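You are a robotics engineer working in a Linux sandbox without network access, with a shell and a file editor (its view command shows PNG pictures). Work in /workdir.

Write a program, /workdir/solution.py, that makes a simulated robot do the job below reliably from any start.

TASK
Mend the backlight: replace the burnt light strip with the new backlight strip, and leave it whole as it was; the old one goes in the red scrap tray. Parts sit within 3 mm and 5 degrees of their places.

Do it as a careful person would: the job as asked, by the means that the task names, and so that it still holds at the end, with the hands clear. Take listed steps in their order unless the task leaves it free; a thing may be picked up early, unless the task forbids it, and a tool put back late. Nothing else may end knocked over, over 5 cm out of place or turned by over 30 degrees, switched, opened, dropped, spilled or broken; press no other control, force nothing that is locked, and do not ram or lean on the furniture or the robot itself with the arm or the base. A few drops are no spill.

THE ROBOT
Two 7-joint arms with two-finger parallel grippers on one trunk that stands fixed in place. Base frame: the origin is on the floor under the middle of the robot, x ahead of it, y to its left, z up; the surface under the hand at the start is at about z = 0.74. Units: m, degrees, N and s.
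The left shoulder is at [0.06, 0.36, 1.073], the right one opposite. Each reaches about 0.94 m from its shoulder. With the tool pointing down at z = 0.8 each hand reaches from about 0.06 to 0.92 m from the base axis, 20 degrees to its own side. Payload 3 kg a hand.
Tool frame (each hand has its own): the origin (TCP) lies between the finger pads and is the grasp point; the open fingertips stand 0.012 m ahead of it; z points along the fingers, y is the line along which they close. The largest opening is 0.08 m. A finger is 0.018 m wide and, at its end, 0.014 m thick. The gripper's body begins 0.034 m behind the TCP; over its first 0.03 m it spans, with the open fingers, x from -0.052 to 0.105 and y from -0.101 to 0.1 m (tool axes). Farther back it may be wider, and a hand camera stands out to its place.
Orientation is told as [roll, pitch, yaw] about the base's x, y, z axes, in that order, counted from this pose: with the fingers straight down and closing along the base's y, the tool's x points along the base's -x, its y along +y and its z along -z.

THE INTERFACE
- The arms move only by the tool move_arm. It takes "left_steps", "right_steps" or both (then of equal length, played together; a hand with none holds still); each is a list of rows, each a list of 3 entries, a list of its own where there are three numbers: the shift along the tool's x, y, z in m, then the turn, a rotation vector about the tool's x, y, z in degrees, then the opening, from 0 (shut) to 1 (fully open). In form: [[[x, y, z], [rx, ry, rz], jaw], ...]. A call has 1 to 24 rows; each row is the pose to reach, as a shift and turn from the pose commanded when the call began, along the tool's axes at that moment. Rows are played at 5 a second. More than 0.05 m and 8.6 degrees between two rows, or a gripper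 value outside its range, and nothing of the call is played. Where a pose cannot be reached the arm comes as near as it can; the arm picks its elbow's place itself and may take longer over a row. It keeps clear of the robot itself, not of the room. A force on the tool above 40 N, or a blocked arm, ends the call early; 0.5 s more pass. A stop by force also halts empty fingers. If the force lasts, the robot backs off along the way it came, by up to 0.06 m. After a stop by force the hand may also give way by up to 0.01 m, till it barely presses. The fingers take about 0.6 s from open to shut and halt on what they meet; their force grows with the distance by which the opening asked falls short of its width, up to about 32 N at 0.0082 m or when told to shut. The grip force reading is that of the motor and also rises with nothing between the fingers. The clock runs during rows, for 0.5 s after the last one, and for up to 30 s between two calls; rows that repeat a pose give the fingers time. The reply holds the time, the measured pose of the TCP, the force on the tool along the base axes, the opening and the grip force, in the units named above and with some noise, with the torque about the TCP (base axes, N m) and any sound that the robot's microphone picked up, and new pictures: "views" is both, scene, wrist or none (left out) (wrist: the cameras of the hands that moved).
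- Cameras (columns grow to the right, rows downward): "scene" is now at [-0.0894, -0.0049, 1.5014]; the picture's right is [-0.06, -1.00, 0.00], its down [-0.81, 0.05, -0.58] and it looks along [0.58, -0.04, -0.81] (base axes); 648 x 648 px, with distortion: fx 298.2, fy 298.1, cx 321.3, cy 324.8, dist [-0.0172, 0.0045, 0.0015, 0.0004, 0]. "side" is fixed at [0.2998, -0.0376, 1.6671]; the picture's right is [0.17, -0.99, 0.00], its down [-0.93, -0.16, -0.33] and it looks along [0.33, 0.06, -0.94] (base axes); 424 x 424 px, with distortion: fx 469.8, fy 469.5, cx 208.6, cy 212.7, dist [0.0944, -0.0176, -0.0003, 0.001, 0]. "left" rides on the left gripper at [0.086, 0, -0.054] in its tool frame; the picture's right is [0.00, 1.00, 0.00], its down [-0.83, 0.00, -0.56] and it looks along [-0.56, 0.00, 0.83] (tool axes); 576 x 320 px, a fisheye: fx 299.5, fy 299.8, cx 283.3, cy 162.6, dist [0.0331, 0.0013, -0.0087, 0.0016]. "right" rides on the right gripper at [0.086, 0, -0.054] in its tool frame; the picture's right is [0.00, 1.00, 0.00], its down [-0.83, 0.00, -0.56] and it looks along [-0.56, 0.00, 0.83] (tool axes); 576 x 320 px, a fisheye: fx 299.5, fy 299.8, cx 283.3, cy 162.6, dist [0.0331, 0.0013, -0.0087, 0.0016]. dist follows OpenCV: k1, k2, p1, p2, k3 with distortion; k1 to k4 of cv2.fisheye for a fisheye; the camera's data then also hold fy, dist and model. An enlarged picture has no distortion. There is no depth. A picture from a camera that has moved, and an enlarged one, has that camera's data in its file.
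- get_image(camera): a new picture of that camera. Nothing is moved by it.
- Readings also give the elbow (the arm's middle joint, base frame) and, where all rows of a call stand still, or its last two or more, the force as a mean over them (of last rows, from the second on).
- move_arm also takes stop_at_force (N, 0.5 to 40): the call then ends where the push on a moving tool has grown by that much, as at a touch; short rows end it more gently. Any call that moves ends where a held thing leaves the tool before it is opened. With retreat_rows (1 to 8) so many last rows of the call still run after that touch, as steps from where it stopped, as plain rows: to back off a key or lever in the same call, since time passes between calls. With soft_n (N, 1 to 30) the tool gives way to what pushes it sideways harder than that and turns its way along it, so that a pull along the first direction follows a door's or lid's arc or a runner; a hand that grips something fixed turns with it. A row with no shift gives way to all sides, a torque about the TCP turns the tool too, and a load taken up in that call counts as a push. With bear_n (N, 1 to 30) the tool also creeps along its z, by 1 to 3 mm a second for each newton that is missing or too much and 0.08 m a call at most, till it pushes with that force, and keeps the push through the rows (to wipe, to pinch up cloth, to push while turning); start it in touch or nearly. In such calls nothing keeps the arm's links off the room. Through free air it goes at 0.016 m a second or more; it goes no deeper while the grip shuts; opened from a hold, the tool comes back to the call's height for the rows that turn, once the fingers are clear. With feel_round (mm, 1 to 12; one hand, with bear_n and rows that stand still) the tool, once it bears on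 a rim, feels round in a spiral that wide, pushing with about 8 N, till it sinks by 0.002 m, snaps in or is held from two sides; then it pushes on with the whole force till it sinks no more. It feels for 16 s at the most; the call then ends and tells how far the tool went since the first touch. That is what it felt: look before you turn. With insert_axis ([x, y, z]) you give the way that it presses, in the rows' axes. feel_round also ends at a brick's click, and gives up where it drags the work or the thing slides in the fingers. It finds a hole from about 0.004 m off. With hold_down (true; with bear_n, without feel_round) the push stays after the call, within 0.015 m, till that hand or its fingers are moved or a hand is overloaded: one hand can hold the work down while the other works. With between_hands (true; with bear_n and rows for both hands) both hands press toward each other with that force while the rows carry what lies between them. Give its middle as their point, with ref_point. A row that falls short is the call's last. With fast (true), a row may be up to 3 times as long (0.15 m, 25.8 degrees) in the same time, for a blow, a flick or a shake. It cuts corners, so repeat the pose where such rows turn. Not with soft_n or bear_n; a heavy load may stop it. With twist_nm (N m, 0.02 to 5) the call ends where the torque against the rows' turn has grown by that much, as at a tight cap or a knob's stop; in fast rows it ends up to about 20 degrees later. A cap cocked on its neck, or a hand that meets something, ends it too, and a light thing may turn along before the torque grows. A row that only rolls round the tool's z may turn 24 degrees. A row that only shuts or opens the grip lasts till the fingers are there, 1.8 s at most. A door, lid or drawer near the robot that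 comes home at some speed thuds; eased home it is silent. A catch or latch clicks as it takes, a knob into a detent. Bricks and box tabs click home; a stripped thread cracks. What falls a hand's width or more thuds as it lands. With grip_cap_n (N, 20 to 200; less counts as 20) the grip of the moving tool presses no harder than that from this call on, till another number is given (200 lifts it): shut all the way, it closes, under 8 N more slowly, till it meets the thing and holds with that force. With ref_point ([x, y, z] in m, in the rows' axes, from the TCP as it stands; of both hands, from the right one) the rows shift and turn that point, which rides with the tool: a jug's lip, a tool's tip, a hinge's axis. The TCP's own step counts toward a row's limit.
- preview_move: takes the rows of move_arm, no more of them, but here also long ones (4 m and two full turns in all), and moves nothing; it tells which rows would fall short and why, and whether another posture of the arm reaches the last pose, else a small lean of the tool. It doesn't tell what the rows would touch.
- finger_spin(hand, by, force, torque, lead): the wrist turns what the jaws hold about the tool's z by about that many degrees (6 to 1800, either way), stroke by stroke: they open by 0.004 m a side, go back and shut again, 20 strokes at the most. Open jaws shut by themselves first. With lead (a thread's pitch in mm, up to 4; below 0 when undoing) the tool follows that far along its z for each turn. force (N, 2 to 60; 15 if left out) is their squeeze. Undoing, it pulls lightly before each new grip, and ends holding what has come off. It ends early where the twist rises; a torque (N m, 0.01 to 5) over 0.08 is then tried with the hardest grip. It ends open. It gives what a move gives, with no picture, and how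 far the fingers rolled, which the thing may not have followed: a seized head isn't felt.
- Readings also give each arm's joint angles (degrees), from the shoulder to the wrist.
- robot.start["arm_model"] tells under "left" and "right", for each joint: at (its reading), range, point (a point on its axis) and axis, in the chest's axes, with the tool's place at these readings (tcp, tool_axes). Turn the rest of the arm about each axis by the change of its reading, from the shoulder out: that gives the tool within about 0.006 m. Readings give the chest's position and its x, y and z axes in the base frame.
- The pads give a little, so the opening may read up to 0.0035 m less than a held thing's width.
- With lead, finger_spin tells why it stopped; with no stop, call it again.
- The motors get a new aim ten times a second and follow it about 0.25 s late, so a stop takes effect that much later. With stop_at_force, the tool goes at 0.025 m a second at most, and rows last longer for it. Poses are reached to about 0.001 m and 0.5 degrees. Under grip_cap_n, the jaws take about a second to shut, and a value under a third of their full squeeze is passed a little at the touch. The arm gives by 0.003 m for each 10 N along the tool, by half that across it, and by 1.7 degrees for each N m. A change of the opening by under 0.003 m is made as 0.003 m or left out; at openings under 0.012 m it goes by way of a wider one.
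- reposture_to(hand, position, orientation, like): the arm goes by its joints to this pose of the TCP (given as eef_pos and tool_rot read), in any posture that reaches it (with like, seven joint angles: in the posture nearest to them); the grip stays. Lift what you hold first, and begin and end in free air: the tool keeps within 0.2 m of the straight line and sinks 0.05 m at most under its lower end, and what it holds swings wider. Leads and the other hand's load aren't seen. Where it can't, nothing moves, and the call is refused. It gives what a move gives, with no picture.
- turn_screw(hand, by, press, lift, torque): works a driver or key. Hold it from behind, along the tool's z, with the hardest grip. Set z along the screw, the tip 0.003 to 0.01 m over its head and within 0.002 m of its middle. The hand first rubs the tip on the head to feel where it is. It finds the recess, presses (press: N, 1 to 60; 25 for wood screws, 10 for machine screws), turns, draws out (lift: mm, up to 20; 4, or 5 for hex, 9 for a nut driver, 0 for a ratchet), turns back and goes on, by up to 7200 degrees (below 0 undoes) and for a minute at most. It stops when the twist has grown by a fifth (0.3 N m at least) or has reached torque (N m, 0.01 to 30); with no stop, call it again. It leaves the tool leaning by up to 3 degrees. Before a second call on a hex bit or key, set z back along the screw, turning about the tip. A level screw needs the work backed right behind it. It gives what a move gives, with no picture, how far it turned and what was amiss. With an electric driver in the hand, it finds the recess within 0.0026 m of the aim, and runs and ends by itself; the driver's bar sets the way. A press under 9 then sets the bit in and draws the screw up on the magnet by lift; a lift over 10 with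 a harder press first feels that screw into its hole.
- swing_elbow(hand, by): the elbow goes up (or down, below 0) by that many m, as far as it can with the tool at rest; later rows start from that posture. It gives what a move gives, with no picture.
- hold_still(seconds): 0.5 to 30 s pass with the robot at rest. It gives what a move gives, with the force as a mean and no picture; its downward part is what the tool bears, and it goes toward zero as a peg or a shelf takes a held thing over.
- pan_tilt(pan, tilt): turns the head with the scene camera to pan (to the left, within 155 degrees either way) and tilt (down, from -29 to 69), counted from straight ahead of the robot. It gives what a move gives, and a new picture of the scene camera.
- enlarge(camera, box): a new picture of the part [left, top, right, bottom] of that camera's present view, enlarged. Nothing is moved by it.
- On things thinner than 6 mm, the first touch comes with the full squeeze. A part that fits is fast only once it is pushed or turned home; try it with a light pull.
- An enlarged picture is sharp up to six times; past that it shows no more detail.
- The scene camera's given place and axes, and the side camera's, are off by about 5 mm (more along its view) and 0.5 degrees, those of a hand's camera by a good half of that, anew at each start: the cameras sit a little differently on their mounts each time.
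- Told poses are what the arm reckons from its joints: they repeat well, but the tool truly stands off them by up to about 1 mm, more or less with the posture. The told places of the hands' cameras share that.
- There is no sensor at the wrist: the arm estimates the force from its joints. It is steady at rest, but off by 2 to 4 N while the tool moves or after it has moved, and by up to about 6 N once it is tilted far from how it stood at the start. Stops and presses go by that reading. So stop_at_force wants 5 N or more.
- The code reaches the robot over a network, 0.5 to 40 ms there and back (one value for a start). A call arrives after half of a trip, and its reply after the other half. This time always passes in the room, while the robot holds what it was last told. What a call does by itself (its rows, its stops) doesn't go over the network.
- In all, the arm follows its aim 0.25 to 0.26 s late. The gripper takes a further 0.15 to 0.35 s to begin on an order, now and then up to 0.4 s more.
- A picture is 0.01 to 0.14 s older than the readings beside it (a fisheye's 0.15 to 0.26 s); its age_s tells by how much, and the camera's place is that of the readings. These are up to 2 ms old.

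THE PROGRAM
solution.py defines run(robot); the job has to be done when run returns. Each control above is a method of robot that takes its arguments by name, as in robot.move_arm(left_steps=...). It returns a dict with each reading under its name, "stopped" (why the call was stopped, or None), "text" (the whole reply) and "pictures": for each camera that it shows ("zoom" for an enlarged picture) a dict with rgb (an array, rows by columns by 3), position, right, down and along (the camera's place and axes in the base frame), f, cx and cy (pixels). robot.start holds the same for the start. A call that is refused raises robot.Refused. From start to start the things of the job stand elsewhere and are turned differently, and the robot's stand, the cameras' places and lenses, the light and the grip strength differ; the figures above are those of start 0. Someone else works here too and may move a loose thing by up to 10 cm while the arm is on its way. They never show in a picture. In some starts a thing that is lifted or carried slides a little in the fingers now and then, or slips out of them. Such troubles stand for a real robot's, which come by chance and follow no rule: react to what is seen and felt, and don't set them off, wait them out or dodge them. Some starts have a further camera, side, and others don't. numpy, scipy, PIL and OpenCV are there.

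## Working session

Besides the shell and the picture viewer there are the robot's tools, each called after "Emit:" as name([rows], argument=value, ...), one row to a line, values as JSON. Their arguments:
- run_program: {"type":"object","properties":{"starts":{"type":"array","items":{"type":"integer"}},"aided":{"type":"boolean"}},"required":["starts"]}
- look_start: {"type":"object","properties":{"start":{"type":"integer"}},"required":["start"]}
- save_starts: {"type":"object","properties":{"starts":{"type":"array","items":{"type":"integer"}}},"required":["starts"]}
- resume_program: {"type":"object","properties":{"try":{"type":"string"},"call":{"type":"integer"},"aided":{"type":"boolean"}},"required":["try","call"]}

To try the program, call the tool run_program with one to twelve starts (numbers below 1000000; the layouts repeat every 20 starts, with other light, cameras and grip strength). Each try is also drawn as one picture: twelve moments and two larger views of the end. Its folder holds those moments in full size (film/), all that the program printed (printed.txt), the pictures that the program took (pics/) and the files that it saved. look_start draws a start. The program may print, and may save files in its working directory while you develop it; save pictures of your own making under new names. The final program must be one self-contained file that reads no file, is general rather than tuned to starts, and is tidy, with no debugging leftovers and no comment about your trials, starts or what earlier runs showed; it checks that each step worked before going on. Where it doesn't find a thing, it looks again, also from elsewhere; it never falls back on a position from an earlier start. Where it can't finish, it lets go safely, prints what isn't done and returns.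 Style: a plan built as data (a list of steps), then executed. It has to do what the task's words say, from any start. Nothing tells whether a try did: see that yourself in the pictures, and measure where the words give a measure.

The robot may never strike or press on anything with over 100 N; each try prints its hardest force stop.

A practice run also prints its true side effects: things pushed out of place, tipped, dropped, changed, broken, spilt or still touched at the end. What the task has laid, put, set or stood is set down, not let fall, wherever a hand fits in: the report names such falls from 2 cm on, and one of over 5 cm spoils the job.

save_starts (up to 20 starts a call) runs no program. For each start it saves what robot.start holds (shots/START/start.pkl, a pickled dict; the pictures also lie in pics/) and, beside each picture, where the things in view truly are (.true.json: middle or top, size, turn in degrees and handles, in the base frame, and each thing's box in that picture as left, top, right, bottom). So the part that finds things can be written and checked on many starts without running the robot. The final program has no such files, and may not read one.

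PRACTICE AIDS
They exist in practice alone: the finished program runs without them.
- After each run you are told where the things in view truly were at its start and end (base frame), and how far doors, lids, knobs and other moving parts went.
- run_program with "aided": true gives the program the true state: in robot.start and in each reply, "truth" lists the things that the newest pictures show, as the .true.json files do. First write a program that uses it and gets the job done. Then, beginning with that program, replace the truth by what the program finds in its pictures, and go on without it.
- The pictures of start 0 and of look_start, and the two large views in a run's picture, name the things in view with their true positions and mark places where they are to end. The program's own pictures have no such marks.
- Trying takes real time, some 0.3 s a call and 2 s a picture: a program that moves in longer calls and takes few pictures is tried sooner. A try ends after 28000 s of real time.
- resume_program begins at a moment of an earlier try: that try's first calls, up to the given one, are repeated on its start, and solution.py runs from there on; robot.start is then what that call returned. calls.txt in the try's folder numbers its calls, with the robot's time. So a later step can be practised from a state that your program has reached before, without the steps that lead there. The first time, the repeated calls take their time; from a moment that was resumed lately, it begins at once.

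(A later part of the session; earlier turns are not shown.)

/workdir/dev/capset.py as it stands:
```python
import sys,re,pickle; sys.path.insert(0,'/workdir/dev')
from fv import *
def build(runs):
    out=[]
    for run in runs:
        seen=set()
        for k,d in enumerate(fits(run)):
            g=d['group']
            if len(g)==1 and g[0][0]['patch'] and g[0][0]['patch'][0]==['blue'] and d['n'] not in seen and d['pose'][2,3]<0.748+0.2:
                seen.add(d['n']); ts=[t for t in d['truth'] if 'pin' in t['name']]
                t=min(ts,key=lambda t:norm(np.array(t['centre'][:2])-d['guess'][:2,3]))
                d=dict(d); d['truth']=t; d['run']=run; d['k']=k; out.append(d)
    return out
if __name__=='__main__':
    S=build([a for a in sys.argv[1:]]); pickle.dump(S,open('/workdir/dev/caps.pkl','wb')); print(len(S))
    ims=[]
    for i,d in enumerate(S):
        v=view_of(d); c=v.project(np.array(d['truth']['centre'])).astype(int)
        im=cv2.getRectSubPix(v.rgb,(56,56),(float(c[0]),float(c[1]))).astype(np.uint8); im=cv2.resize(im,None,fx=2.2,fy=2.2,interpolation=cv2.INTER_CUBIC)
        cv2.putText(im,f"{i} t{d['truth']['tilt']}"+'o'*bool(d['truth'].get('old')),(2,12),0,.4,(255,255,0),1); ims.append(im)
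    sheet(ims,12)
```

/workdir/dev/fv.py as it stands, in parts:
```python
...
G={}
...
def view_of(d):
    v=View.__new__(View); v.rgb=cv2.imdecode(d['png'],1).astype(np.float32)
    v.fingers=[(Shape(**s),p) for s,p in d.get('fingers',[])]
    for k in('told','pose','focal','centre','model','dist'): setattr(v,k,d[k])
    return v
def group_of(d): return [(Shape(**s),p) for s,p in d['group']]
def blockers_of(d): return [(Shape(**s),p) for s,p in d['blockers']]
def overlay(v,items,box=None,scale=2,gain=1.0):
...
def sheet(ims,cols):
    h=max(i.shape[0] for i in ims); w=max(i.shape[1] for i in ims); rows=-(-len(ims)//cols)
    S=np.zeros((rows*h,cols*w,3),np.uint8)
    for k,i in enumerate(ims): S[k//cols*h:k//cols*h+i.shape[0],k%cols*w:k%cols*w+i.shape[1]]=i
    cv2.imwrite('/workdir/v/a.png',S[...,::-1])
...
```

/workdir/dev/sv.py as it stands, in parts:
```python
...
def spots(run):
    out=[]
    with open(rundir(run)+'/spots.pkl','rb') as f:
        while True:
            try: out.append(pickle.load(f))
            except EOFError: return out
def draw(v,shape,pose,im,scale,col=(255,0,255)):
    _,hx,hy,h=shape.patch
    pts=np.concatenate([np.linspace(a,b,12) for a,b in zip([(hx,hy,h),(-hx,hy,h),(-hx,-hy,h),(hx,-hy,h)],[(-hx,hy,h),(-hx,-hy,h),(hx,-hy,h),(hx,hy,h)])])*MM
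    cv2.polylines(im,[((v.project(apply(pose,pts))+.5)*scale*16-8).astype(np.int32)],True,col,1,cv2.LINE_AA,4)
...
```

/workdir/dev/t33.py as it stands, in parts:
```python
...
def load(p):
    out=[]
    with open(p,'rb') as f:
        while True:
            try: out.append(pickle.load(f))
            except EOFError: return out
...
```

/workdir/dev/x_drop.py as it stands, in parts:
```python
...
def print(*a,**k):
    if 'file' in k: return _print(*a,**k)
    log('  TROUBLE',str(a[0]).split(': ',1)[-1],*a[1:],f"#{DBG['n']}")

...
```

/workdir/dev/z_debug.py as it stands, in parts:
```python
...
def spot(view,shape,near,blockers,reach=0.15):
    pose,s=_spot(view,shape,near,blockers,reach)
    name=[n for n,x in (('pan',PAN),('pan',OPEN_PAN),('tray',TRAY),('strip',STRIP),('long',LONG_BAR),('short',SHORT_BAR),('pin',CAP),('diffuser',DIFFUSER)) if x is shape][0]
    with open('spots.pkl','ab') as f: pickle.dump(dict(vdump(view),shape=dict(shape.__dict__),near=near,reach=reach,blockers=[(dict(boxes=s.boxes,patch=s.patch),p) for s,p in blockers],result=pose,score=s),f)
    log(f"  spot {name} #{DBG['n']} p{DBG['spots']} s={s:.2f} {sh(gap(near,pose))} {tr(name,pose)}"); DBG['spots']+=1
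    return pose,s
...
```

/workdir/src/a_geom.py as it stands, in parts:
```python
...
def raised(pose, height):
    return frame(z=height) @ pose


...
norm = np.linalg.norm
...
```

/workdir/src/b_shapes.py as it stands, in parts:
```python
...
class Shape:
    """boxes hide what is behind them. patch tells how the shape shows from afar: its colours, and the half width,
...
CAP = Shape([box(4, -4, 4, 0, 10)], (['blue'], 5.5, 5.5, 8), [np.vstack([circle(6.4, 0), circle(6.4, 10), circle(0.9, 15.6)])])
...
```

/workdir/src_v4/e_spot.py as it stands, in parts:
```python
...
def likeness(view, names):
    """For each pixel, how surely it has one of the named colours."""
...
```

```bash
cd /workdir && python dev/t32.py | cut -c1-110; python dev/capset.py 30:1 31:0 31:2 31:6 31:7 31:9 31:13 31:17 31:19
```

```text
0 5 -90 con 0.77 top 0.036 0.023@0 0.047@6 0.034@12 [ 0 -2 -6]
1 5 -90 con 0.74 top 0.013 0.022@0 0.064@168 0.040@348 [ -1   3 -11]
2 90 -1 con 0.69 top 0.070 0.060@0 0.010@0 0.044@0 [-1 -4 11]
3 90 8 con 0.69 top 0.072 0.061@0 0.012@6 0.045@6 [ 0 -4 12]
4 90 9 con 0.69 top 0.071 0.093@0 0.014@6 0.049@0 [-4 -1 14]
5 90 12 con 0.69 top 0.073 0.087@0 0.008@12 0.038@6 [-3  0 15]
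6 90 36 con 0.59 top 0.074 0.076@0 0.009@216 0.031@222 [-2 -4 22]
7 90 -6 con 0.60 top 0.075 0.049@0 0.008@174 0.023@174 [-1 -3 22]
8 133 -133 con 0.73 top 0.048 0.062@0 0.046@258 0.025@240 [-2  3 17]
9 133 -133 con 0.71 top 0.053 0.050@0 0.055@240 0.020@240 [-5  1 13]
10 90 94 con 0.74 top 0.084 0.069@0 0.017@96 0.035@96 [-3  1 16]
11 90 94 con 0.73 top 0.084 0.085@0 0.018@96 0.041@102 [-2  1 16]
12 90 94 con 0.73 top 0.082 0.084@0 0.016@96 0.038@102 [-1  1 15]
13 90 94 con 0.73 top 0.082 0.083@0 0.016@96 0.039@102 [-1  1 16]
14 0 -51 con 0.57 top 0.033 0.007@0 0.051@180 0.029@0 [ 0 -1  4]
15 0 -51 con 0.58 top 0.029 0.009@0 0.052@180 0.032@0 [0 0 4]
16 0 137 con 0.60 top 0.019 0.027@0 0.060@192 0.044@36 [-1 -1  8]
17 0 -133 con 0.57 top 0.034 0.006@0 0.049@180 0.027@0 [0 0 4]
18 0 -133 con 0.57 top 0.034 0.009@0 0.050@180 0.031@0 [0 0 4]
19 0 -133 con 0.57 top 0.037 0.010@0 0.048@180 0.031@0 [ 0 -1  5]
20 0 -133 con 0.57 top 0.033 0.006@0 0.052@180 0.029@354 [ 0 -1  4]
21 90 -175 con 0.69 top 0.071 0.059@0 0.006@6 0.044@6 [ 0 -4 11]
22 90 -175 con 0.69 top 0.068 0.086@0 0.010@6 0.050@354 [-2 -1 12]
23 0 -90 con 0.61 top 0.026 0.011@0 0.054@0 0.032@180 [0 1 4]
24 0 -90 con 0.60 top 0.029 0.009@0 0.052@354 0.033@180 [0 1 3]
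25 0 -90 con 0.59 top 0.030 0.010@0 0.052@180 0.032@0 [-1 -1  5]
26 90 -169 con 0.69 top 0.072 0.060@0 0.009@12 0.043@6 [ 0 -4 11]
27 90 113 con 0.70 top 0.072 0.095@0 0.009@114 0.043@102 [ 1 -2 15]
28 90 111 con 0.70 top 0.072 0.096@0 0.014@108 0.044@102 [ 1 -2 14]
29 90 111 con 0.68 top 0.080 0.053@0 0.013@108 0.024@114 [-2  0 16]
30 90 111 con 0.69 top 0.078 0.052@0 0.012@114 0.024@114 [-2  0 16]
31 0 -90 con 0.56 top 0.051 0.041@0 0.055@6 0.038@192 [  2  -4 -10]
32 0 -90 con 0.70 top 0.014 0.017@0 0.065@144 0.038@348 [  1   2 -11]
33 0 -89 con 0.59 top 0.030 0.010@0 0.051@354 0.033@174 [1 1 5]
34 0 -89 con 0.59 top 0.034 0.007@0 0.049@174 0.028@354 [-1 -1  4]
35 0 -90 con 0.57 top 0.030 0.009@0 0.052@180 0.030@0 [-1 -1  3]
36 7 -87 con 0.71 top 0.044 0.021@0 0.043@198 0.033@12 [ 0  1 -4]
37 90 178 con 0.68 top 0.072 0.058@0 0.010@0 0.044@0 [ 0 -3 11]
38 90 -179 con 0.69 top 0.070 0.058@0 0.007@0 0.044@0 [ 0 -4 11]
39 0 -113 con 0.68 top 0.027 0.016@0 0.054@180 0.036@0 [ 0  3 -7]
40 0 -113 con 0.58 top 0.034 0.010@0 0.048@180 0.031@0 [0 0 3]
41 0 -124 con 0.58 top 0.037 0.009@0 0.048@192 0.029@6 [ 0 -1  3]
42 90 -180 con 0.69 top 0.071 0.058@0 0.005@0 0.043@0 [-1 -4 11]
43 132 70 con 0.67 top 0.057 0.035@0 0.046@12 0.008@12 [ 0 -4 12]
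44 90 0 con 0.68 top 0.082 0.053@0 0.008@180 0.026@180 [ 0 -1 15]
45 0 -68 con 0.68 top 0.028 0.015@0 0.052@180 0.036@0 [ 0  2 -7]
46 0 -73 con 0.58 top 0.026 0.011@0 0.053@354 0.034@174 [1 1 6]
47 0 -90 con 0.59 top 0.026 0.009@0 0.054@186 0.034@0 [ 0 -1  3]
48 90 10 con 0.68 top 0.068 0.061@0 0.012@12 0.044@6 [ 0 -3 12]
49 0 -51 con 0.68 top 0.020 0.012@0 0.058@180 0.037@6 [ 0  1 -6]
50 0 -52 con 0.59 top 0.026 0.009@0 0.054@180 0.036@0 [0 0 4]
51 0 -90 con 0.60 top 0.036 0.010@0 0.047@6 0.029@186 [-1  0  4]
52 0 -90 con 0.59 top 0.031 0.020@0 0.052@6 0.039@192 [-1  0  3]
53 0 0 con 0.60 top 0.032 0.009@0 0.050@6 0.030@186 [-1  0  3]
54 0 0 con 0.60 top 0.022 0.010@0 0.056@186 0.036@6 [-1  0  2]
55 0 -1 con 0.60 top 0.033 0.013@0 0.049@6 0.034@186 [-1  0  4]
56 0 -89 con 0.59 top 0.027 0.008@0 0.056@354 0.031@180 [1 1 6]
57 1 -90 con 0.74 top 0.038 0.013@0 0.048@192 0.032@6 [-2  1 -8]
58 5 -89 con 0.76 top 0.025 0.022@0 0.053@18 0.037@24 [ 0 -2 -8]
59 5 -89 con 0.74 top 0.022 0.027@0 0.057@138 0.036@324 [  0   4 -10]
60 132 121 con 0.68 top 0.058 0.035@0 0.048@0 0.008@0 [ 0 -2 13]
61 90 74 con 0.67 top 0.068 0.093@0 0.012@252 0.045@264 [-1 -1 13]
62 90 180 con 0.68 top 0.072 0.062@0 0.004@0 0.046@0 [ 1 -3 12]
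63 0 160 con 0.67 top 0.024 0.013@0 0.055@180 0.036@0 [ 0  4 -7]
64 0 -90 con 0.56 top 0.027 0.011@0 0.054@180 0.034@354 [-1 -1  6]
65 132 68 con 0.68 top 0.056 0.036@0 0.048@12 0.011@12 [ 0 -4 12]
66 90 4 con 0.68 top 0.078 0.051@0 0.013@186 0.025@186 [-1 -1 14]
67 0 -69 con 0.68 top 0.027 0.014@0 0.053@174 0.036@0 [ 0  2 -8]
68 0 -68 con 0.56 top 0.031 0.009@0 0.051@180 0.031@354 [-1 -1  4]
69 90 -118 con 0.71 top 0.072 0.094@0 0.013@240 0.044@252 [-2 -2 14]
70 3 -91 con 0.72 top 0.016 0.018@0 0.062@138 0.039@324 [  1   2 -11]
71
```

View /workdir/v/a.png

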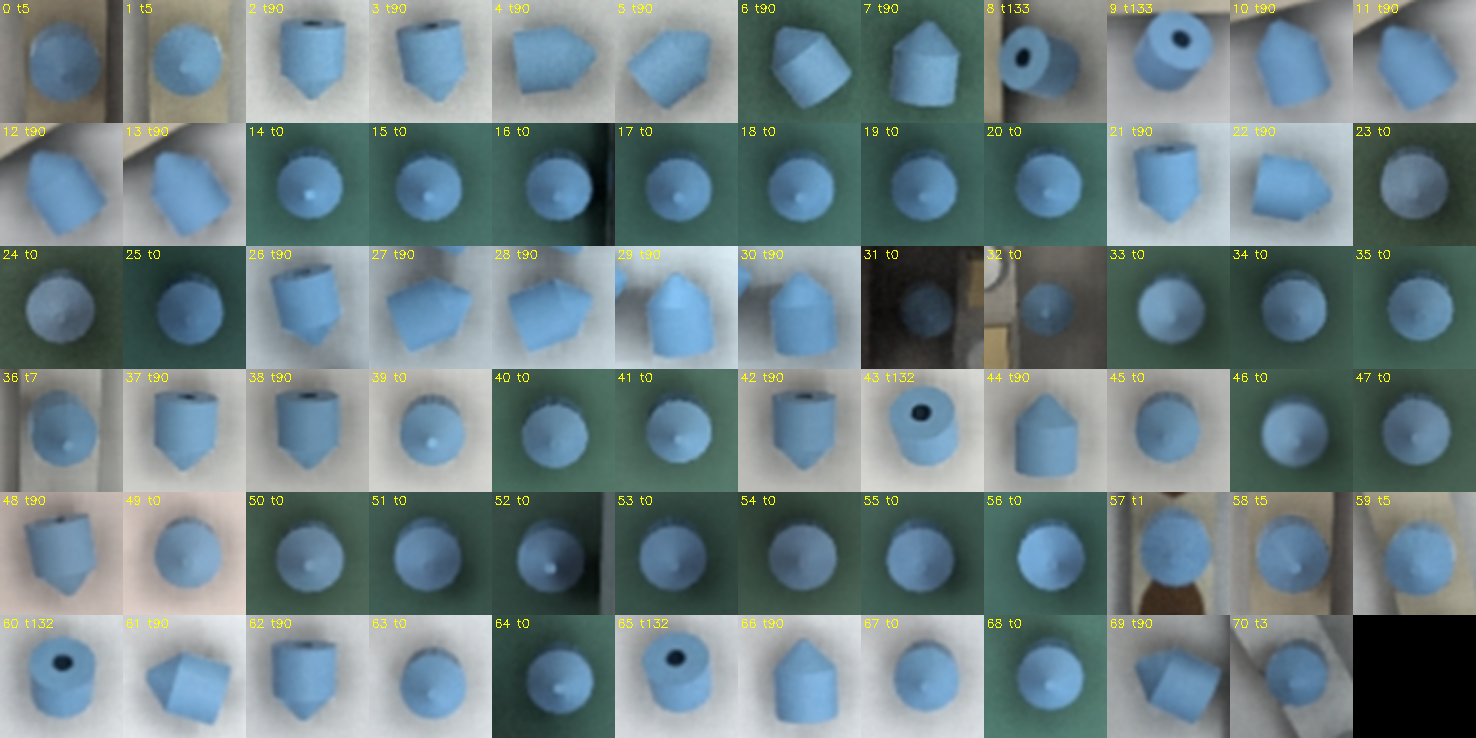

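```bash
cd /workdir && grep -h -E "spot pin|TRUE.*pin|DROP.*pin" runs/031_start{13,17,9}/log.txt runs/030_start1/log.txt | awk '/spot pin/{if($3!=last){printf "\n%s %s %s",$3,$4,$5}else{printf " %s",$5}; last=$3; next}{printf "   | %s",$0}' | cut -c1-230 | head -70; cat dev/sv.py | head -30
```

```text
   |   DROP right support pin down 0.74 [-98, -230, 44] 0 #341
#346 p10 s=0.71 s=0.70 s=0.68 s=0.65   |   TRUE right support pin [-98, -230, 0] h 16 yaw -90.0 tilt 0 
#382 p14 s=0.61 s=0.58 s=0.54 s=0.52   |   TRUE right support pin [44, -336, 0] h 16 yaw 10.0 tilt 90 
#419 p18 s=0.50 s=0.47 s=0.45 s=0.42   |   TRUE right support pin [39, -369, 2] h 16 yaw -51.0 tilt 0    |   DROP left support pin across 0.33 [-83, 115, 50] 0 #539
#546 p25 s=0.31 s=0.40 s=0.39 s=0.37   |   TRUE left support pin [-105, 125, 0] h 16 yaw -90.0 tilt 0 
#578 p29 s=0.76 s=0.76 s=0.76 s=0.73   |   TRUE left support pin [-180, 161, 0] h 16 yaw 0.0 tilt 0    |   DROP left support pin down 0.33 [-182, 160, 45] 0 #288
#294 p14 s=0.75 s=0.74 s=0.73 s=0.73   |   TRUE left support pin [-183, 160, -1] h 16 yaw -89.0 tilt 0    |   DROP right support pin up 0.40 [-1, -27, 50] -1 #346
#352 p18 s=0.29 s=0.63 s=0.59 s=0.57   |   TRUE right support pin [0, -26, 18] h 16 yaw -90.0 tilt 1    |   TRUE right support pin [-1, -26, 12] h 16 yaw -90.0 tilt 4    |   TRUE right support pin [-1, -26, 12] h 16 yaw -90.0 tilt
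#306 p10 s=0.79 s=0.80 s=0.79 s=0.78   |   TRUE left support pin [-181, 162, 0] h 16 yaw -89.0 tilt 0 
#314 p14 s=0.78 s=0.80 s=0.80 s=0.78   |   TRUE left support pin [-181, 162, 0] h 16 yaw -89.0 tilt 0    |   DROP right support pin down 0.22 [-1, -28, 29] 0 #450
#457 p21 s=0.29 s=0.66 s=0.64 s=0.61   |   TRUE right support pin [-1, -27, 13] h 18 yaw -87.0 tilt 7 
#492 p25 s=0.66 s=0.64 s=0.61 s=0.56   |   TRUE right support pin [34, -336, 0] h 16 yaw 178.0 tilt 90 
#530 p29 s=0.70 s=0.67 s=0.65 s=0.59   |   TRUE right support pin [40, -354, 0] h 16 yaw -179.0 tilt 90 
#568 p33 s=0.58 s=0.55 s=0.51 s=0.46   |   TRUE right support pin [40, -328, 2] h 16 yaw -113.0 tilt 0 
#606 p37 s=0.71 s=0.71 s=0.72 s=0.71   |   TRUE right support pin [-91, -282, 0] h 16 yaw -124.0 tilt 0 
#642 p41 s=0.64 s=0.62 s=0.60 s=0.55   |   TRUE right support pin [46, -336, 0] h 16 yaw -180.0 tilt 90 
#680 p45 s=0.61 s=0.61 s=0.57 s=0.54   |   TRUE right support pin [46, -349, -4] h 23 yaw 70.0 tilt 132 
#718 p49 s=0.64 s=0.63 s=0.62 s=0.58   |   TRUE right support pin [39, -321, 0] h 16 yaw 0.0 tilt 90 
#758 p53 s=0.61 s=0.58 s=0.54 s=0.50   |   TRUE right support pin [40, -332, 2] h 16 yaw -68.0 tilt 0 
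"""sv.py run p1 p2 ... : logged spots with the found patch drawn"""
import sys; sys.path.insert(0,'/workdir/dev')
from fv import *
def spots(run):
    out=[]
    with open(rundir(run)+'/spots.pkl','rb') as f:
        while True:
            try: out.append(pickle.load(f))
            except EOFError: return out
def draw(v,shape,pose,im,scale,col=(255,0,255)):
    _,hx,hy,h=shape.patch
    pts=np.concatenate([np.linspace(a,b,12) for a,b in zip([(hx,hy,h),(-hx,hy,h),(-hx,-hy,h),(hx,-hy,h)],[(-hx,hy,h),(-hx,-hy,h),(hx,-hy,h),(hx,hy,h)])])*MM
    cv2.polylines(im,[((v.project(apply(pose,pts))+.5)*scale*16-8).astype(np.int32)],True,col,1,cv2.LINE_AA,4)
if __name__=='__main__':
    S=spots(sys.argv[1]); ims=[]; scale=1.2; cols=2
    for a in sys.argv[2:]:
        if '=' in a: exec(a); continue
        d=S[int(a)]; v=view_of(d); im=cv2.resize(v.rgb.astype(np.uint8),None,fx=scale,fy=scale,interpolation=cv2.INTER_CUBIC)
        draw(v,Shape(**d['shape']),d['result'],im,scale); cv2.putText(im,f"{a} {d['score']:.2f}",(5,18),0,.6,(255,255,0),1); ims.append(im)
    sheet(ims,cols)
```

```bash
cd /workdir && cat > dev/t36.py <<'E'
import sys; sys.path.insert(0,'/workdir/dev')
from sv import *
import fv,os
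D=[]
for p in sorted(glob.glob('/workdir/runs/0[23]*/spots.pkl')):
    r=p.split('/')[-2]; run=f"{int(r[:3])}:{r.split('start')[1]}"
    if int(r[:3])<27: continue
    seen=set()
    for d in spots(run):
        if d['shape']['patch'][0][0]=='blue' and d['n'] not in seen and d['truth']: seen.add(d['n']); d['run']=run; D.append(d)
pickle.dump(D,open('/workdir/dev/capspots.pkl','wb')); print(len(D)); print([t['name'] for t in D[0]['truth']])
E
python dev/t36.py
cat > dev/t37.py <<'E'
import sys; sys.path.insert(0,'/workdir/dev')
from sv import *
import fv
D=pickle.load(open('/workdir/dev/capspots.pkl','rb'))
for i,d in enumerate(D):
    v=view_of(d); things=[(Shape(**s),p) for s,p in d['blockers']]
    ts=[t for t in d['truth'] if 'pin' in t['name'] and not t.get('old')]
    out=f"{i} {d['run']} #{d['n']}"
    for navy in (0,1):
        fv.G['COLOURS'].pop('navy',None); shape=CAP
        if navy: fv.G['COLOURS']['navy']=(0.03,0.29,-0.2); shape=replace(CAP,patch=(['blue','navy'],5.5,5.5,8))
        res=[spot(v,shape,raised(d['near'],h),things) for h in (0,0.015)]
        pose,s=max(res,key=lambda r:r[1])
        t=min(ts,key=lambda t:norm(np.array(t['centre'][:2])-pose[:2,3])) if ts else None
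        out+=f" | {s:.2f} "+(f"err {norm(np.array(t['centre'][:2])-pose[:2,3])*1e3:.0f} t{t['tilt']}" if t else '')
    print(out)
E
python dev/t37.py
```

```text
75
['backlight strip', 'backlight strip', 'new backlight strip', 'framed diffuser', 'blue support pin', 'blue support pin', 'blue support pin', 'blue support pin', 'blue support pin', 'blue support pin', 'long rim bar', 'long rim bar', 'short rim bar', 'short rim bar', 'burnt light strip', 'backlight scrap', 'backlight pan', 'repair board', 'grey lead plug', 'leaflet', 'red scrap tray', 'lead board', 'yellow cloth', 'white lead plug', 'white lead', 'grey lead', 'blue lead plug']
0 27:1 #320 | 0.54 err 0 t4 | 0.55 err 0 t4
1 27:11 #387 | 0.77 err 8 t90 | 0.75 err 2 t90
2 27:11 #398 | 0.76 err 8 t90 | 0.76 err 10 t90
3 27:11 #409 | 0.76 err 2 t90 | 0.76 err 10 t90
4 27:16 #368 | 0.54 err 3 t0 | 0.58 err 6 t0
5 27:18 #335 | 0.74 err 9 t0 | 0.73 err 9 t0
6 27:18 #387 | 0.64 err 7 t90 | 0.65 err 7 t90
7 27:18 #401 | 0.72 err 3 t90 | 0.72 err 3 t90
8 27:18 #415 | 0.69 err 5 t90 | 0.69 err 5 t90
9 27:19 #334 | 0.70 err 0 t4 | 0.70 err 0 t4
10 27:19 #412 | 0.68 err 5 t90 | 0.69 err 5 t90
11 27:19 #427 | 0.69 err 3 t90 | 0.69 err 3 t90
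12 27:19 #441 | 0.67 err 3 t90 | 0.68 err 3 t90
13 29:23 #436 | 0.74 err 9 t0 | 0.74 err 9 t0
14 29:27 #398 | 0.71 err 4 t90 | 0.71 err 4 t90
15 31:0 #311 | 0.62 err 1 t5 | 0.63 err 1 t5
16 31:0 #319 | 0.70 err 2 t5 | 0.70 err 2 t5
17 31:0 #354 | 0.66 err 4 t90 | 0.66 err 4 t90
18 31:0 #392 | 0.64 err 3 t90 | 0.65 err 3 t90
19 31:0 #407 | 0.58 err 2 t90 | 0.62 err 4 t90
20 31:0 #423 | 0.62 err 8 t90 | 0.63 err 8 t90
21 31:0 #459 | 0.64 err 5 t90 | 0.63 err 13 t90
22 31:0 #497 | 0.70 err 9 t90 | 0.70 err 9 t90
23 31:0 #500 | 0.57 err 6 t90 | 0.64 err 8 t90
24 31:13 #346 | 0.71 err 0 t0 | 0.72 err 6 t0
25 31:13 #382 | 0.61 err 2 t90 | 0.61 err 2 t90
26 31:13 #419 | 0.50 err 1 t0 | 0.50 err 1 t0
27 31:13 #546 | 0.40 err 8 t0 | 0.63 err 8 t0
28 31:13 #578 | 0.76 err 7 t0 | 0.76 err 9 t0
29 31:17 #294 | 0.75 err 1 t0 | 0.75 err 1 t0
30 31:17 #352 | 0.63 err 1 t1 | 0.64 err 1 t1
31 31:19 #277 | 0.61 err 1 t5 | 0.62 err 1 t5
32 31:19 #285 | 0.69 err 1 t5 | 0.70 err 1 t5
33 31:19 #320 | 0.63 err 2 t132 | 0.65 err 2 t132
34 31:19 #357 | 0.66 err 2 t90 | 0.66 err 2 t90
35 31:19 #394 | 0.66 err 1 t90 | 0.66 err 1 t90
36 31:19 #431 | 0.61 err 2 t0 | 0.62 err 2 t0
37 31:19 #494 | 0.70 err 7 t0 | 0.71 err 7 t0
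38 31:19 #530 | 0.60 err 2 t132 | 0.62 err 2 t132
39 31:19 #567 | 0.60 err 2 t90 | 0.60 err 2 t90
40 31:19 #604 | 0.55 err 2 t0 | 0.56 err 2 t0
41 31:19 #702 | 0.64 err 7 t90 | 0.65 err 7 t90
42 31:19 #719 | 0.52 err 2 t3 | 0.52 err 2 t3
43 31:2 #295 | 0.57 err 8 t133 | 0.59 err 8 t133
44 31:2 #303 | 0.64 err 5 t133 | 0.65 err 5 t133
45 31:2 #318 | 0.72 err 6 t90 | 0.73 err 6 t90
46 31:2 #331 | 0.70 err 6 t90 | 0.71 err 6 t90
47 31:2 #345 | 0.70 err 5 t90 | 0.70 err 5 t90
48 31:2 #359 | 0.71 err 5 t90 | 0.72 err 5 t90
49 31:6 #355 | 0.74 err 1 t0 | 0.74 err 5 t0
50 31:6 #451 | 0.74 err 5 t0 | 0.75 err 5 t0
51 31:6 #491 | 0.74 err 2 t0 | 0.75 err 0 t0
52 31:6 #507 | 0.73 err 2 t0 | 0.74 err 0 t0
53 31:6 #572 | 0.68 err 3 t90 | 0.68 err 3 t90
54 31:6 #588 | 0.58 err 1 t90 | 0.60 err 3 t90
55 31:6 #623 | 0.75 err 7 t0 | 0.75 err 7 t0
56 31:6 #631 | 0.76 err 2 t0 | 0.76 err 2 t0
57 31:6 #670 | 0.65 err 2 t90 | 0.65 err 2 t90
58 31:6 #706 | 0.67 err 0 t90 | 0.67 err 0 t90
59 31:6 #721 | 0.69 err 1 t90 | 0.69 err 1 t90
60 31:6 #735 | 0.63 err 2 t90 | 0.67 err 2 t90
61 31:6 #749 | 0.61 err 1 t90 | 0.65 err 1 t90
62 31:7 #298 | 0.31 err 9 t0 | 0.31 err 9 t0
63 31:7 #306 | 0.32 err 8 t0 | 0.37 err 5 t0
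64 31:9 #306 | 0.80 err 6 t0 | 0.79 err 6 t0
65 31:9 #314 | 0.80 err 7 t0 | 0.80 err 7 t0
66 31:9 #457 | 0.66 err 2 t7 | 0.66 err 2 t7
67 31:9 #492 | 0.66 err 1 t90 | 0.67 err 1 t90
68 31:9 #530 | 0.70 err 2 t90 | 0.70 err 2 t90
69 31:9 #568 | 0.58 err 0 t0 | 0.60 err 0 t0
70 31:9 #606 | 0.71 err 8 t0 | 0.73 err 8 t0
71 31:9 #642 | 0.64 err 2 t90 | 0.65 err 2 t90
72 31:9 #680 | 0.61 err 0 t132 | 0.64 err 2 t132
73 31:9 #718 | 0.64 err 1 t90 | 0.64 err 1 t90
74 31:9 #758 | 0.61 err 1 t0 | 0.62 err 1 t0
```

```bash
cd /workdir && cat > dev/t38.py <<'E'
import sys; sys.path.insert(0,'/workdir/dev')
from sv import *
import fv
D=pickle.load(open('/workdir/dev/capspots.pkl','rb'))
fv.G['COLOURS']['navy']=(0.03,0.29,-0.2)
ims=[]
for i in (62,63):
    d=D[i]; v=view_of(d); im=cv2.resize((255*(v.rgb/255)**.6).astype(np.uint8),None,fx=1.3,fy=1.3); draw(v,CAP,d['result'],im,1.3); ims.append(im)
    ims.append(cv2.resize(np.dstack([likeness(v,['blue','navy'])*255]*3).astype(np.uint8),None,fx=1.3,fy=1.3))
sheet(ims,2)
E
python dev/t38.py; grep -A14 "DROP" runs/031_start7/log.txt | cut -c1-150 | head -50
```

```text
  DROP diffuser up 0.26 [0, -2, 61] 0 #233
  TROUBLE dropped. #233
  spot diffuser #238 p6 s=0.25 [-9.8 -24.1 0.0 | 0.00 0.00 0.00] T(10,23,27 yaw 0 tilt 0)
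  spot diffuser #238 p7 s=0.25 [21.8 18.2 0.0 | 0.00 0.00 0.00] T(-22,-19,12 yaw 0 tilt 0)
  spot diffuser #238 p8 s=0.24 [9.9 10.1 0.0 | 0.00 0.00 0.00] T(-10,-11,-3 yaw 0 tilt 0)
  spot diffuser #238 p9 s=0.31 [-2.0 -0.0 0.0 | 0.00 0.00 0.00] T(2,-1,-18 yaw 0 tilt 0)
  part #238 f31 [-3.9 -2.5 1.5 | 0.93 0.14 -0.16] s=0.71/278 T(4,2,-9 yaw 1 tilt 0) w=0.0
  part #238 f32 [1.1 -0.3 -0.3 | -0.13 -0.13 -0.09] s=1.00/256 T(-1,-1,-0 yaw 1 tilt 0) w=0.0
  part #238 f33 [-3.6 -0.5 -0.5 | -2.93 0.08 -0.05] s=0.75/278 T(4,-5,-7 yaw 0 tilt 0) w=0.0
  part #238 f34 [-4.1 0.1 1.3 | 1.47 0.23 -0.15] s=0.77/278 T(4,2,-9 yaw 1 tilt 0) w=0.0
  part #238 f35 [-2.2 2.3 1.6 | 0.11 -0.17 0.00] s=0.65/278 T(-2,-4,-9 yaw 0 tilt 0) w=0.0
  part #238 f36 [-5.1 -0.9 -0.3 | 2.95 -0.02 0.30] s=0.58/278 T(1,-4,-14 yaw 0 tilt 0) w=0.0
  part #238 f37 [-5.2 -6.6 0.1 | 2.91 0.04 0.29] s=0.59/267 T(2,9,-14 yaw 0 tilt 0) w=0.0
  part #238 f38 [4.9 -5.8 -0.2 | 1.72 -0.08 2.06] s=0.77/222 T(-1,5,-7 yaw -2 tilt 0) w=0.0
  part #238 f39 [-0.6 2.7 -0.8 | -0.08 0.12 -0.03] s=0.60/278 T(5,-8,-14 yaw 0 tilt 0) w=0.0
--
  DROP left support pin across 0.41 [-116, 130, 49] -1 #293
  TROUBLE dropped. #293
  spot pin #298 p10 s=0.30 [77.7 25.0 0.0 | 0.00 0.00 -0.00] T(-33,-40,4 yaw 1 tilt 0)
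  spot pin #298 p11 s=0.31 [52.6 -49.4 0.0 | 0.00 0.00 -0.00] T(9,-4,-4 yaw 1 tilt 0)
  spot pin #298 p12 s=0.36 [25.3 -109.7 0.0 | 0.00 0.00 -0.00] T(37,-48,-19 yaw 1 tilt 0)
  spot pin #298 p13 s=0.34 [36.6 -45.6 0.0 | 0.00 0.00 -0.00] T(25,-8,-34 yaw 1 tilt 0)
  part #298 f106 [2.2 1.0 0.0 | 0.00 0.00 0.00] s=0.10/20 T(42,-17,4 yaw 1 tilt 0) w=0.0
  part #298 f107 [2.9 2.9 0.0 | -0.00 0.00 -0.00] s=0.30/20 T(33,-14,4 yaw 1 tilt 0) w=0.0
  part #298 f108 [7.7 3.6 0.1 | -0.00 0.00 0.00] s=0.70/20 T(19,-11,-37 yaw 1 tilt 0) w=0.0
  part #298 f109 [2.4 -2.2 0.0 | -0.00 0.00 0.00] s=0.65/20 T(15,-1,-37 yaw 1 tilt 0) w=0.0
  part #298 f110 [-4.2 -0.1 -0.0 | 0.00 -0.00 0.00] s=0.33/0 T(13,1,-0 yaw 1 tilt 0) w=0.0
  GUESSES left support pin [([-90, 125, 41], -1), ([-86, 115, 41], -1), ([-90, 125, 41], -1)]
  TRUE left support pin [-71, 114, 4] h 16 yaw -90.0 tilt 0 
  part #301 f111 [2.3 -0.0 -0.0 | 0.00 0.00 0.00] s=0.45/20 T(16,-11,-37 yaw 1 tilt 0) w=24.0
  part #301 f112 [2.2 0.4 -0.0 | 0.00 0.00 0.00] s=0.40/20 T(13,-1,-37 yaw 1 tilt 0) w=24.0
```

View /workdir/v/a.png

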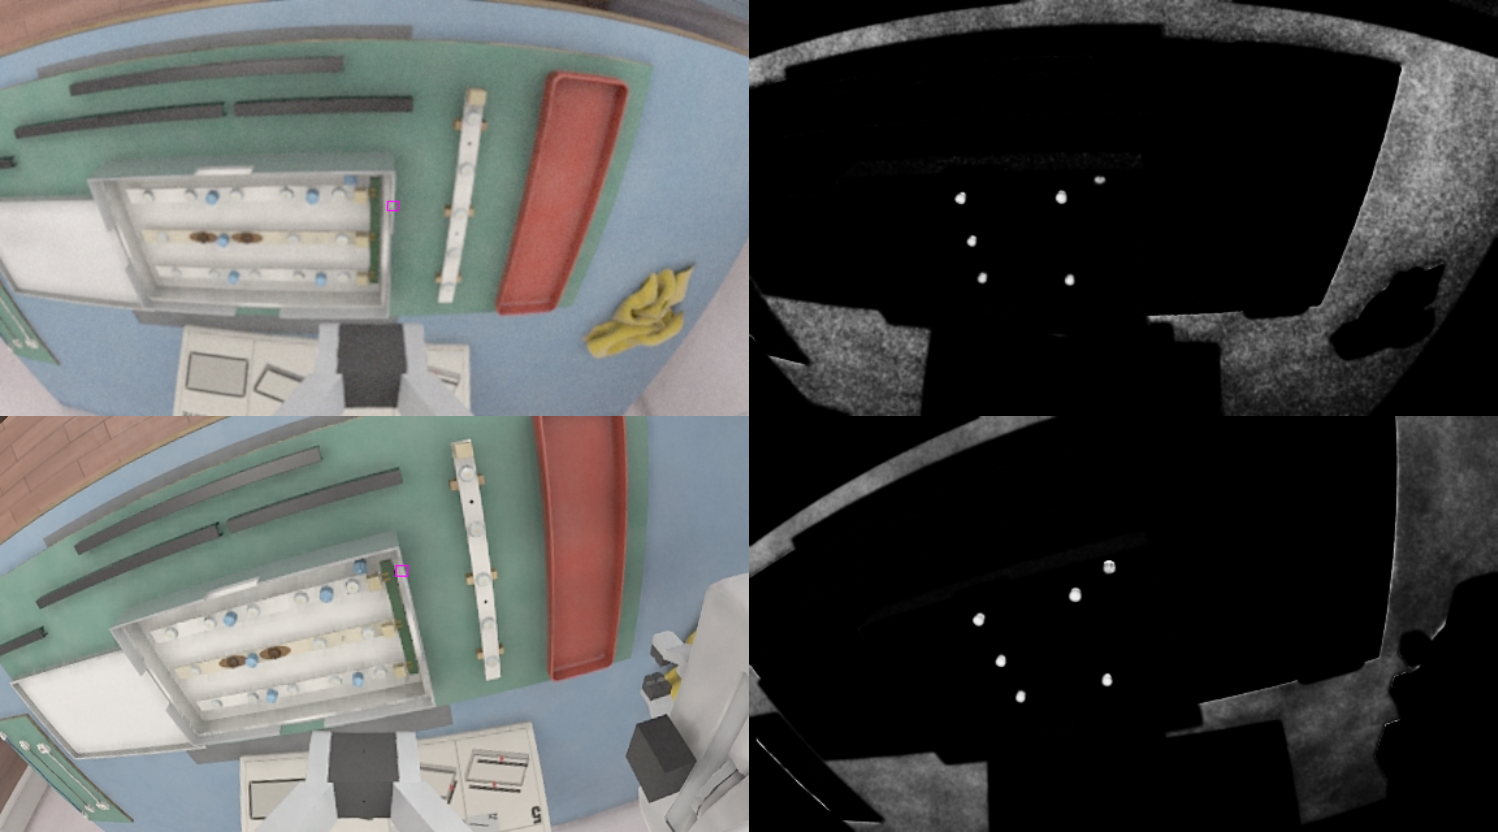

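```bash
cd /workdir && cat dev/t31.py | head -30; python dev/t31.py 2>&1 | cut -c1-200 | tail -30
```

```text
import sys,re; sys.path.insert(0,'/workdir/dev')
from fv import *
for run in sys.argv[1:]:
    L=open(rundir(run)+'/log.txt').read(); steps=[(int(n),s) for s,n in re.findall(r'== (.*?) #(\d+)',L)]
    step=lambda n:[s for k,s in steps if k<n][-1]
    last={}
    for d in fits(run):
        for name in ('diffuser','long rim','short rim','support pin','new back','red scrap'):
            ts=[t for t in d['truth'] if name in t['name'] and not t.get('old') and t['foot_top_z'][0]<(0.759 if 'new' in name else 0.752)]
            for t in ts:
                c=np.array(t['centre'][:2]); known=last.setdefault(name,[])
                m=[e for e in known if norm(e[0]-c)<0.006]
                if m: m[0][1]=d['n']
                else:
                    near=[e for e in known if norm(e[0]-c)<0.105 and e[1]<d['n'] and not any(norm(np.array(u['centre'][:2])-e[0])<0.006 for u in ts)]
                    for e in near[:1]: print(run,name,np.round((c-e[0])*1e3),'last seen',e[1],step(e[1]),'| new',d['n'],step(d['n']))
                    known.append([c,d['n']])
```

```bash
cd /workdir
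cp -r src src_v5; python dev/t31.py $(ls -d runs/029_* runs/025_* | sed -E 's/runs\/0([0-9]+)_start/\1:/') 2>&1 | cut -c1-200 | tail -30
```

```text
25:13 support pin [-13. -62.] last seen 377 put_in right support pin | new 381 put_in right support pin
25:16 short rim [26. 15.] last seen 254 set_aside left support pin | new 296 set_aside right support pin
25:8 support pin [  1. -91.] last seen 398 put_in right support pin | new 402 put_in right support pin
29:23 support pin [35. 39.] last seen 425 put_in left support pin | new 429 put_in left support pin
29:24 short rim [-1. 31.] last seen 255 set_aside left support pin | new 297 set_aside right support pin
29:29 short rim [25. 16.] last seen 251 set_aside left support pin | new 291 set_aside right support pin
29:29 short rim [10. 15.] last seen 251 set_aside left support pin | new 560 put_in left rim bar
29:29 short rim [ 3. 15.] last seen 251 set_aside left support pin | new 576 put_in left rim bar
29:30 short rim [70. 18.] last seen 532 put_in right rim bar | new 536 put_in right rim bar
```

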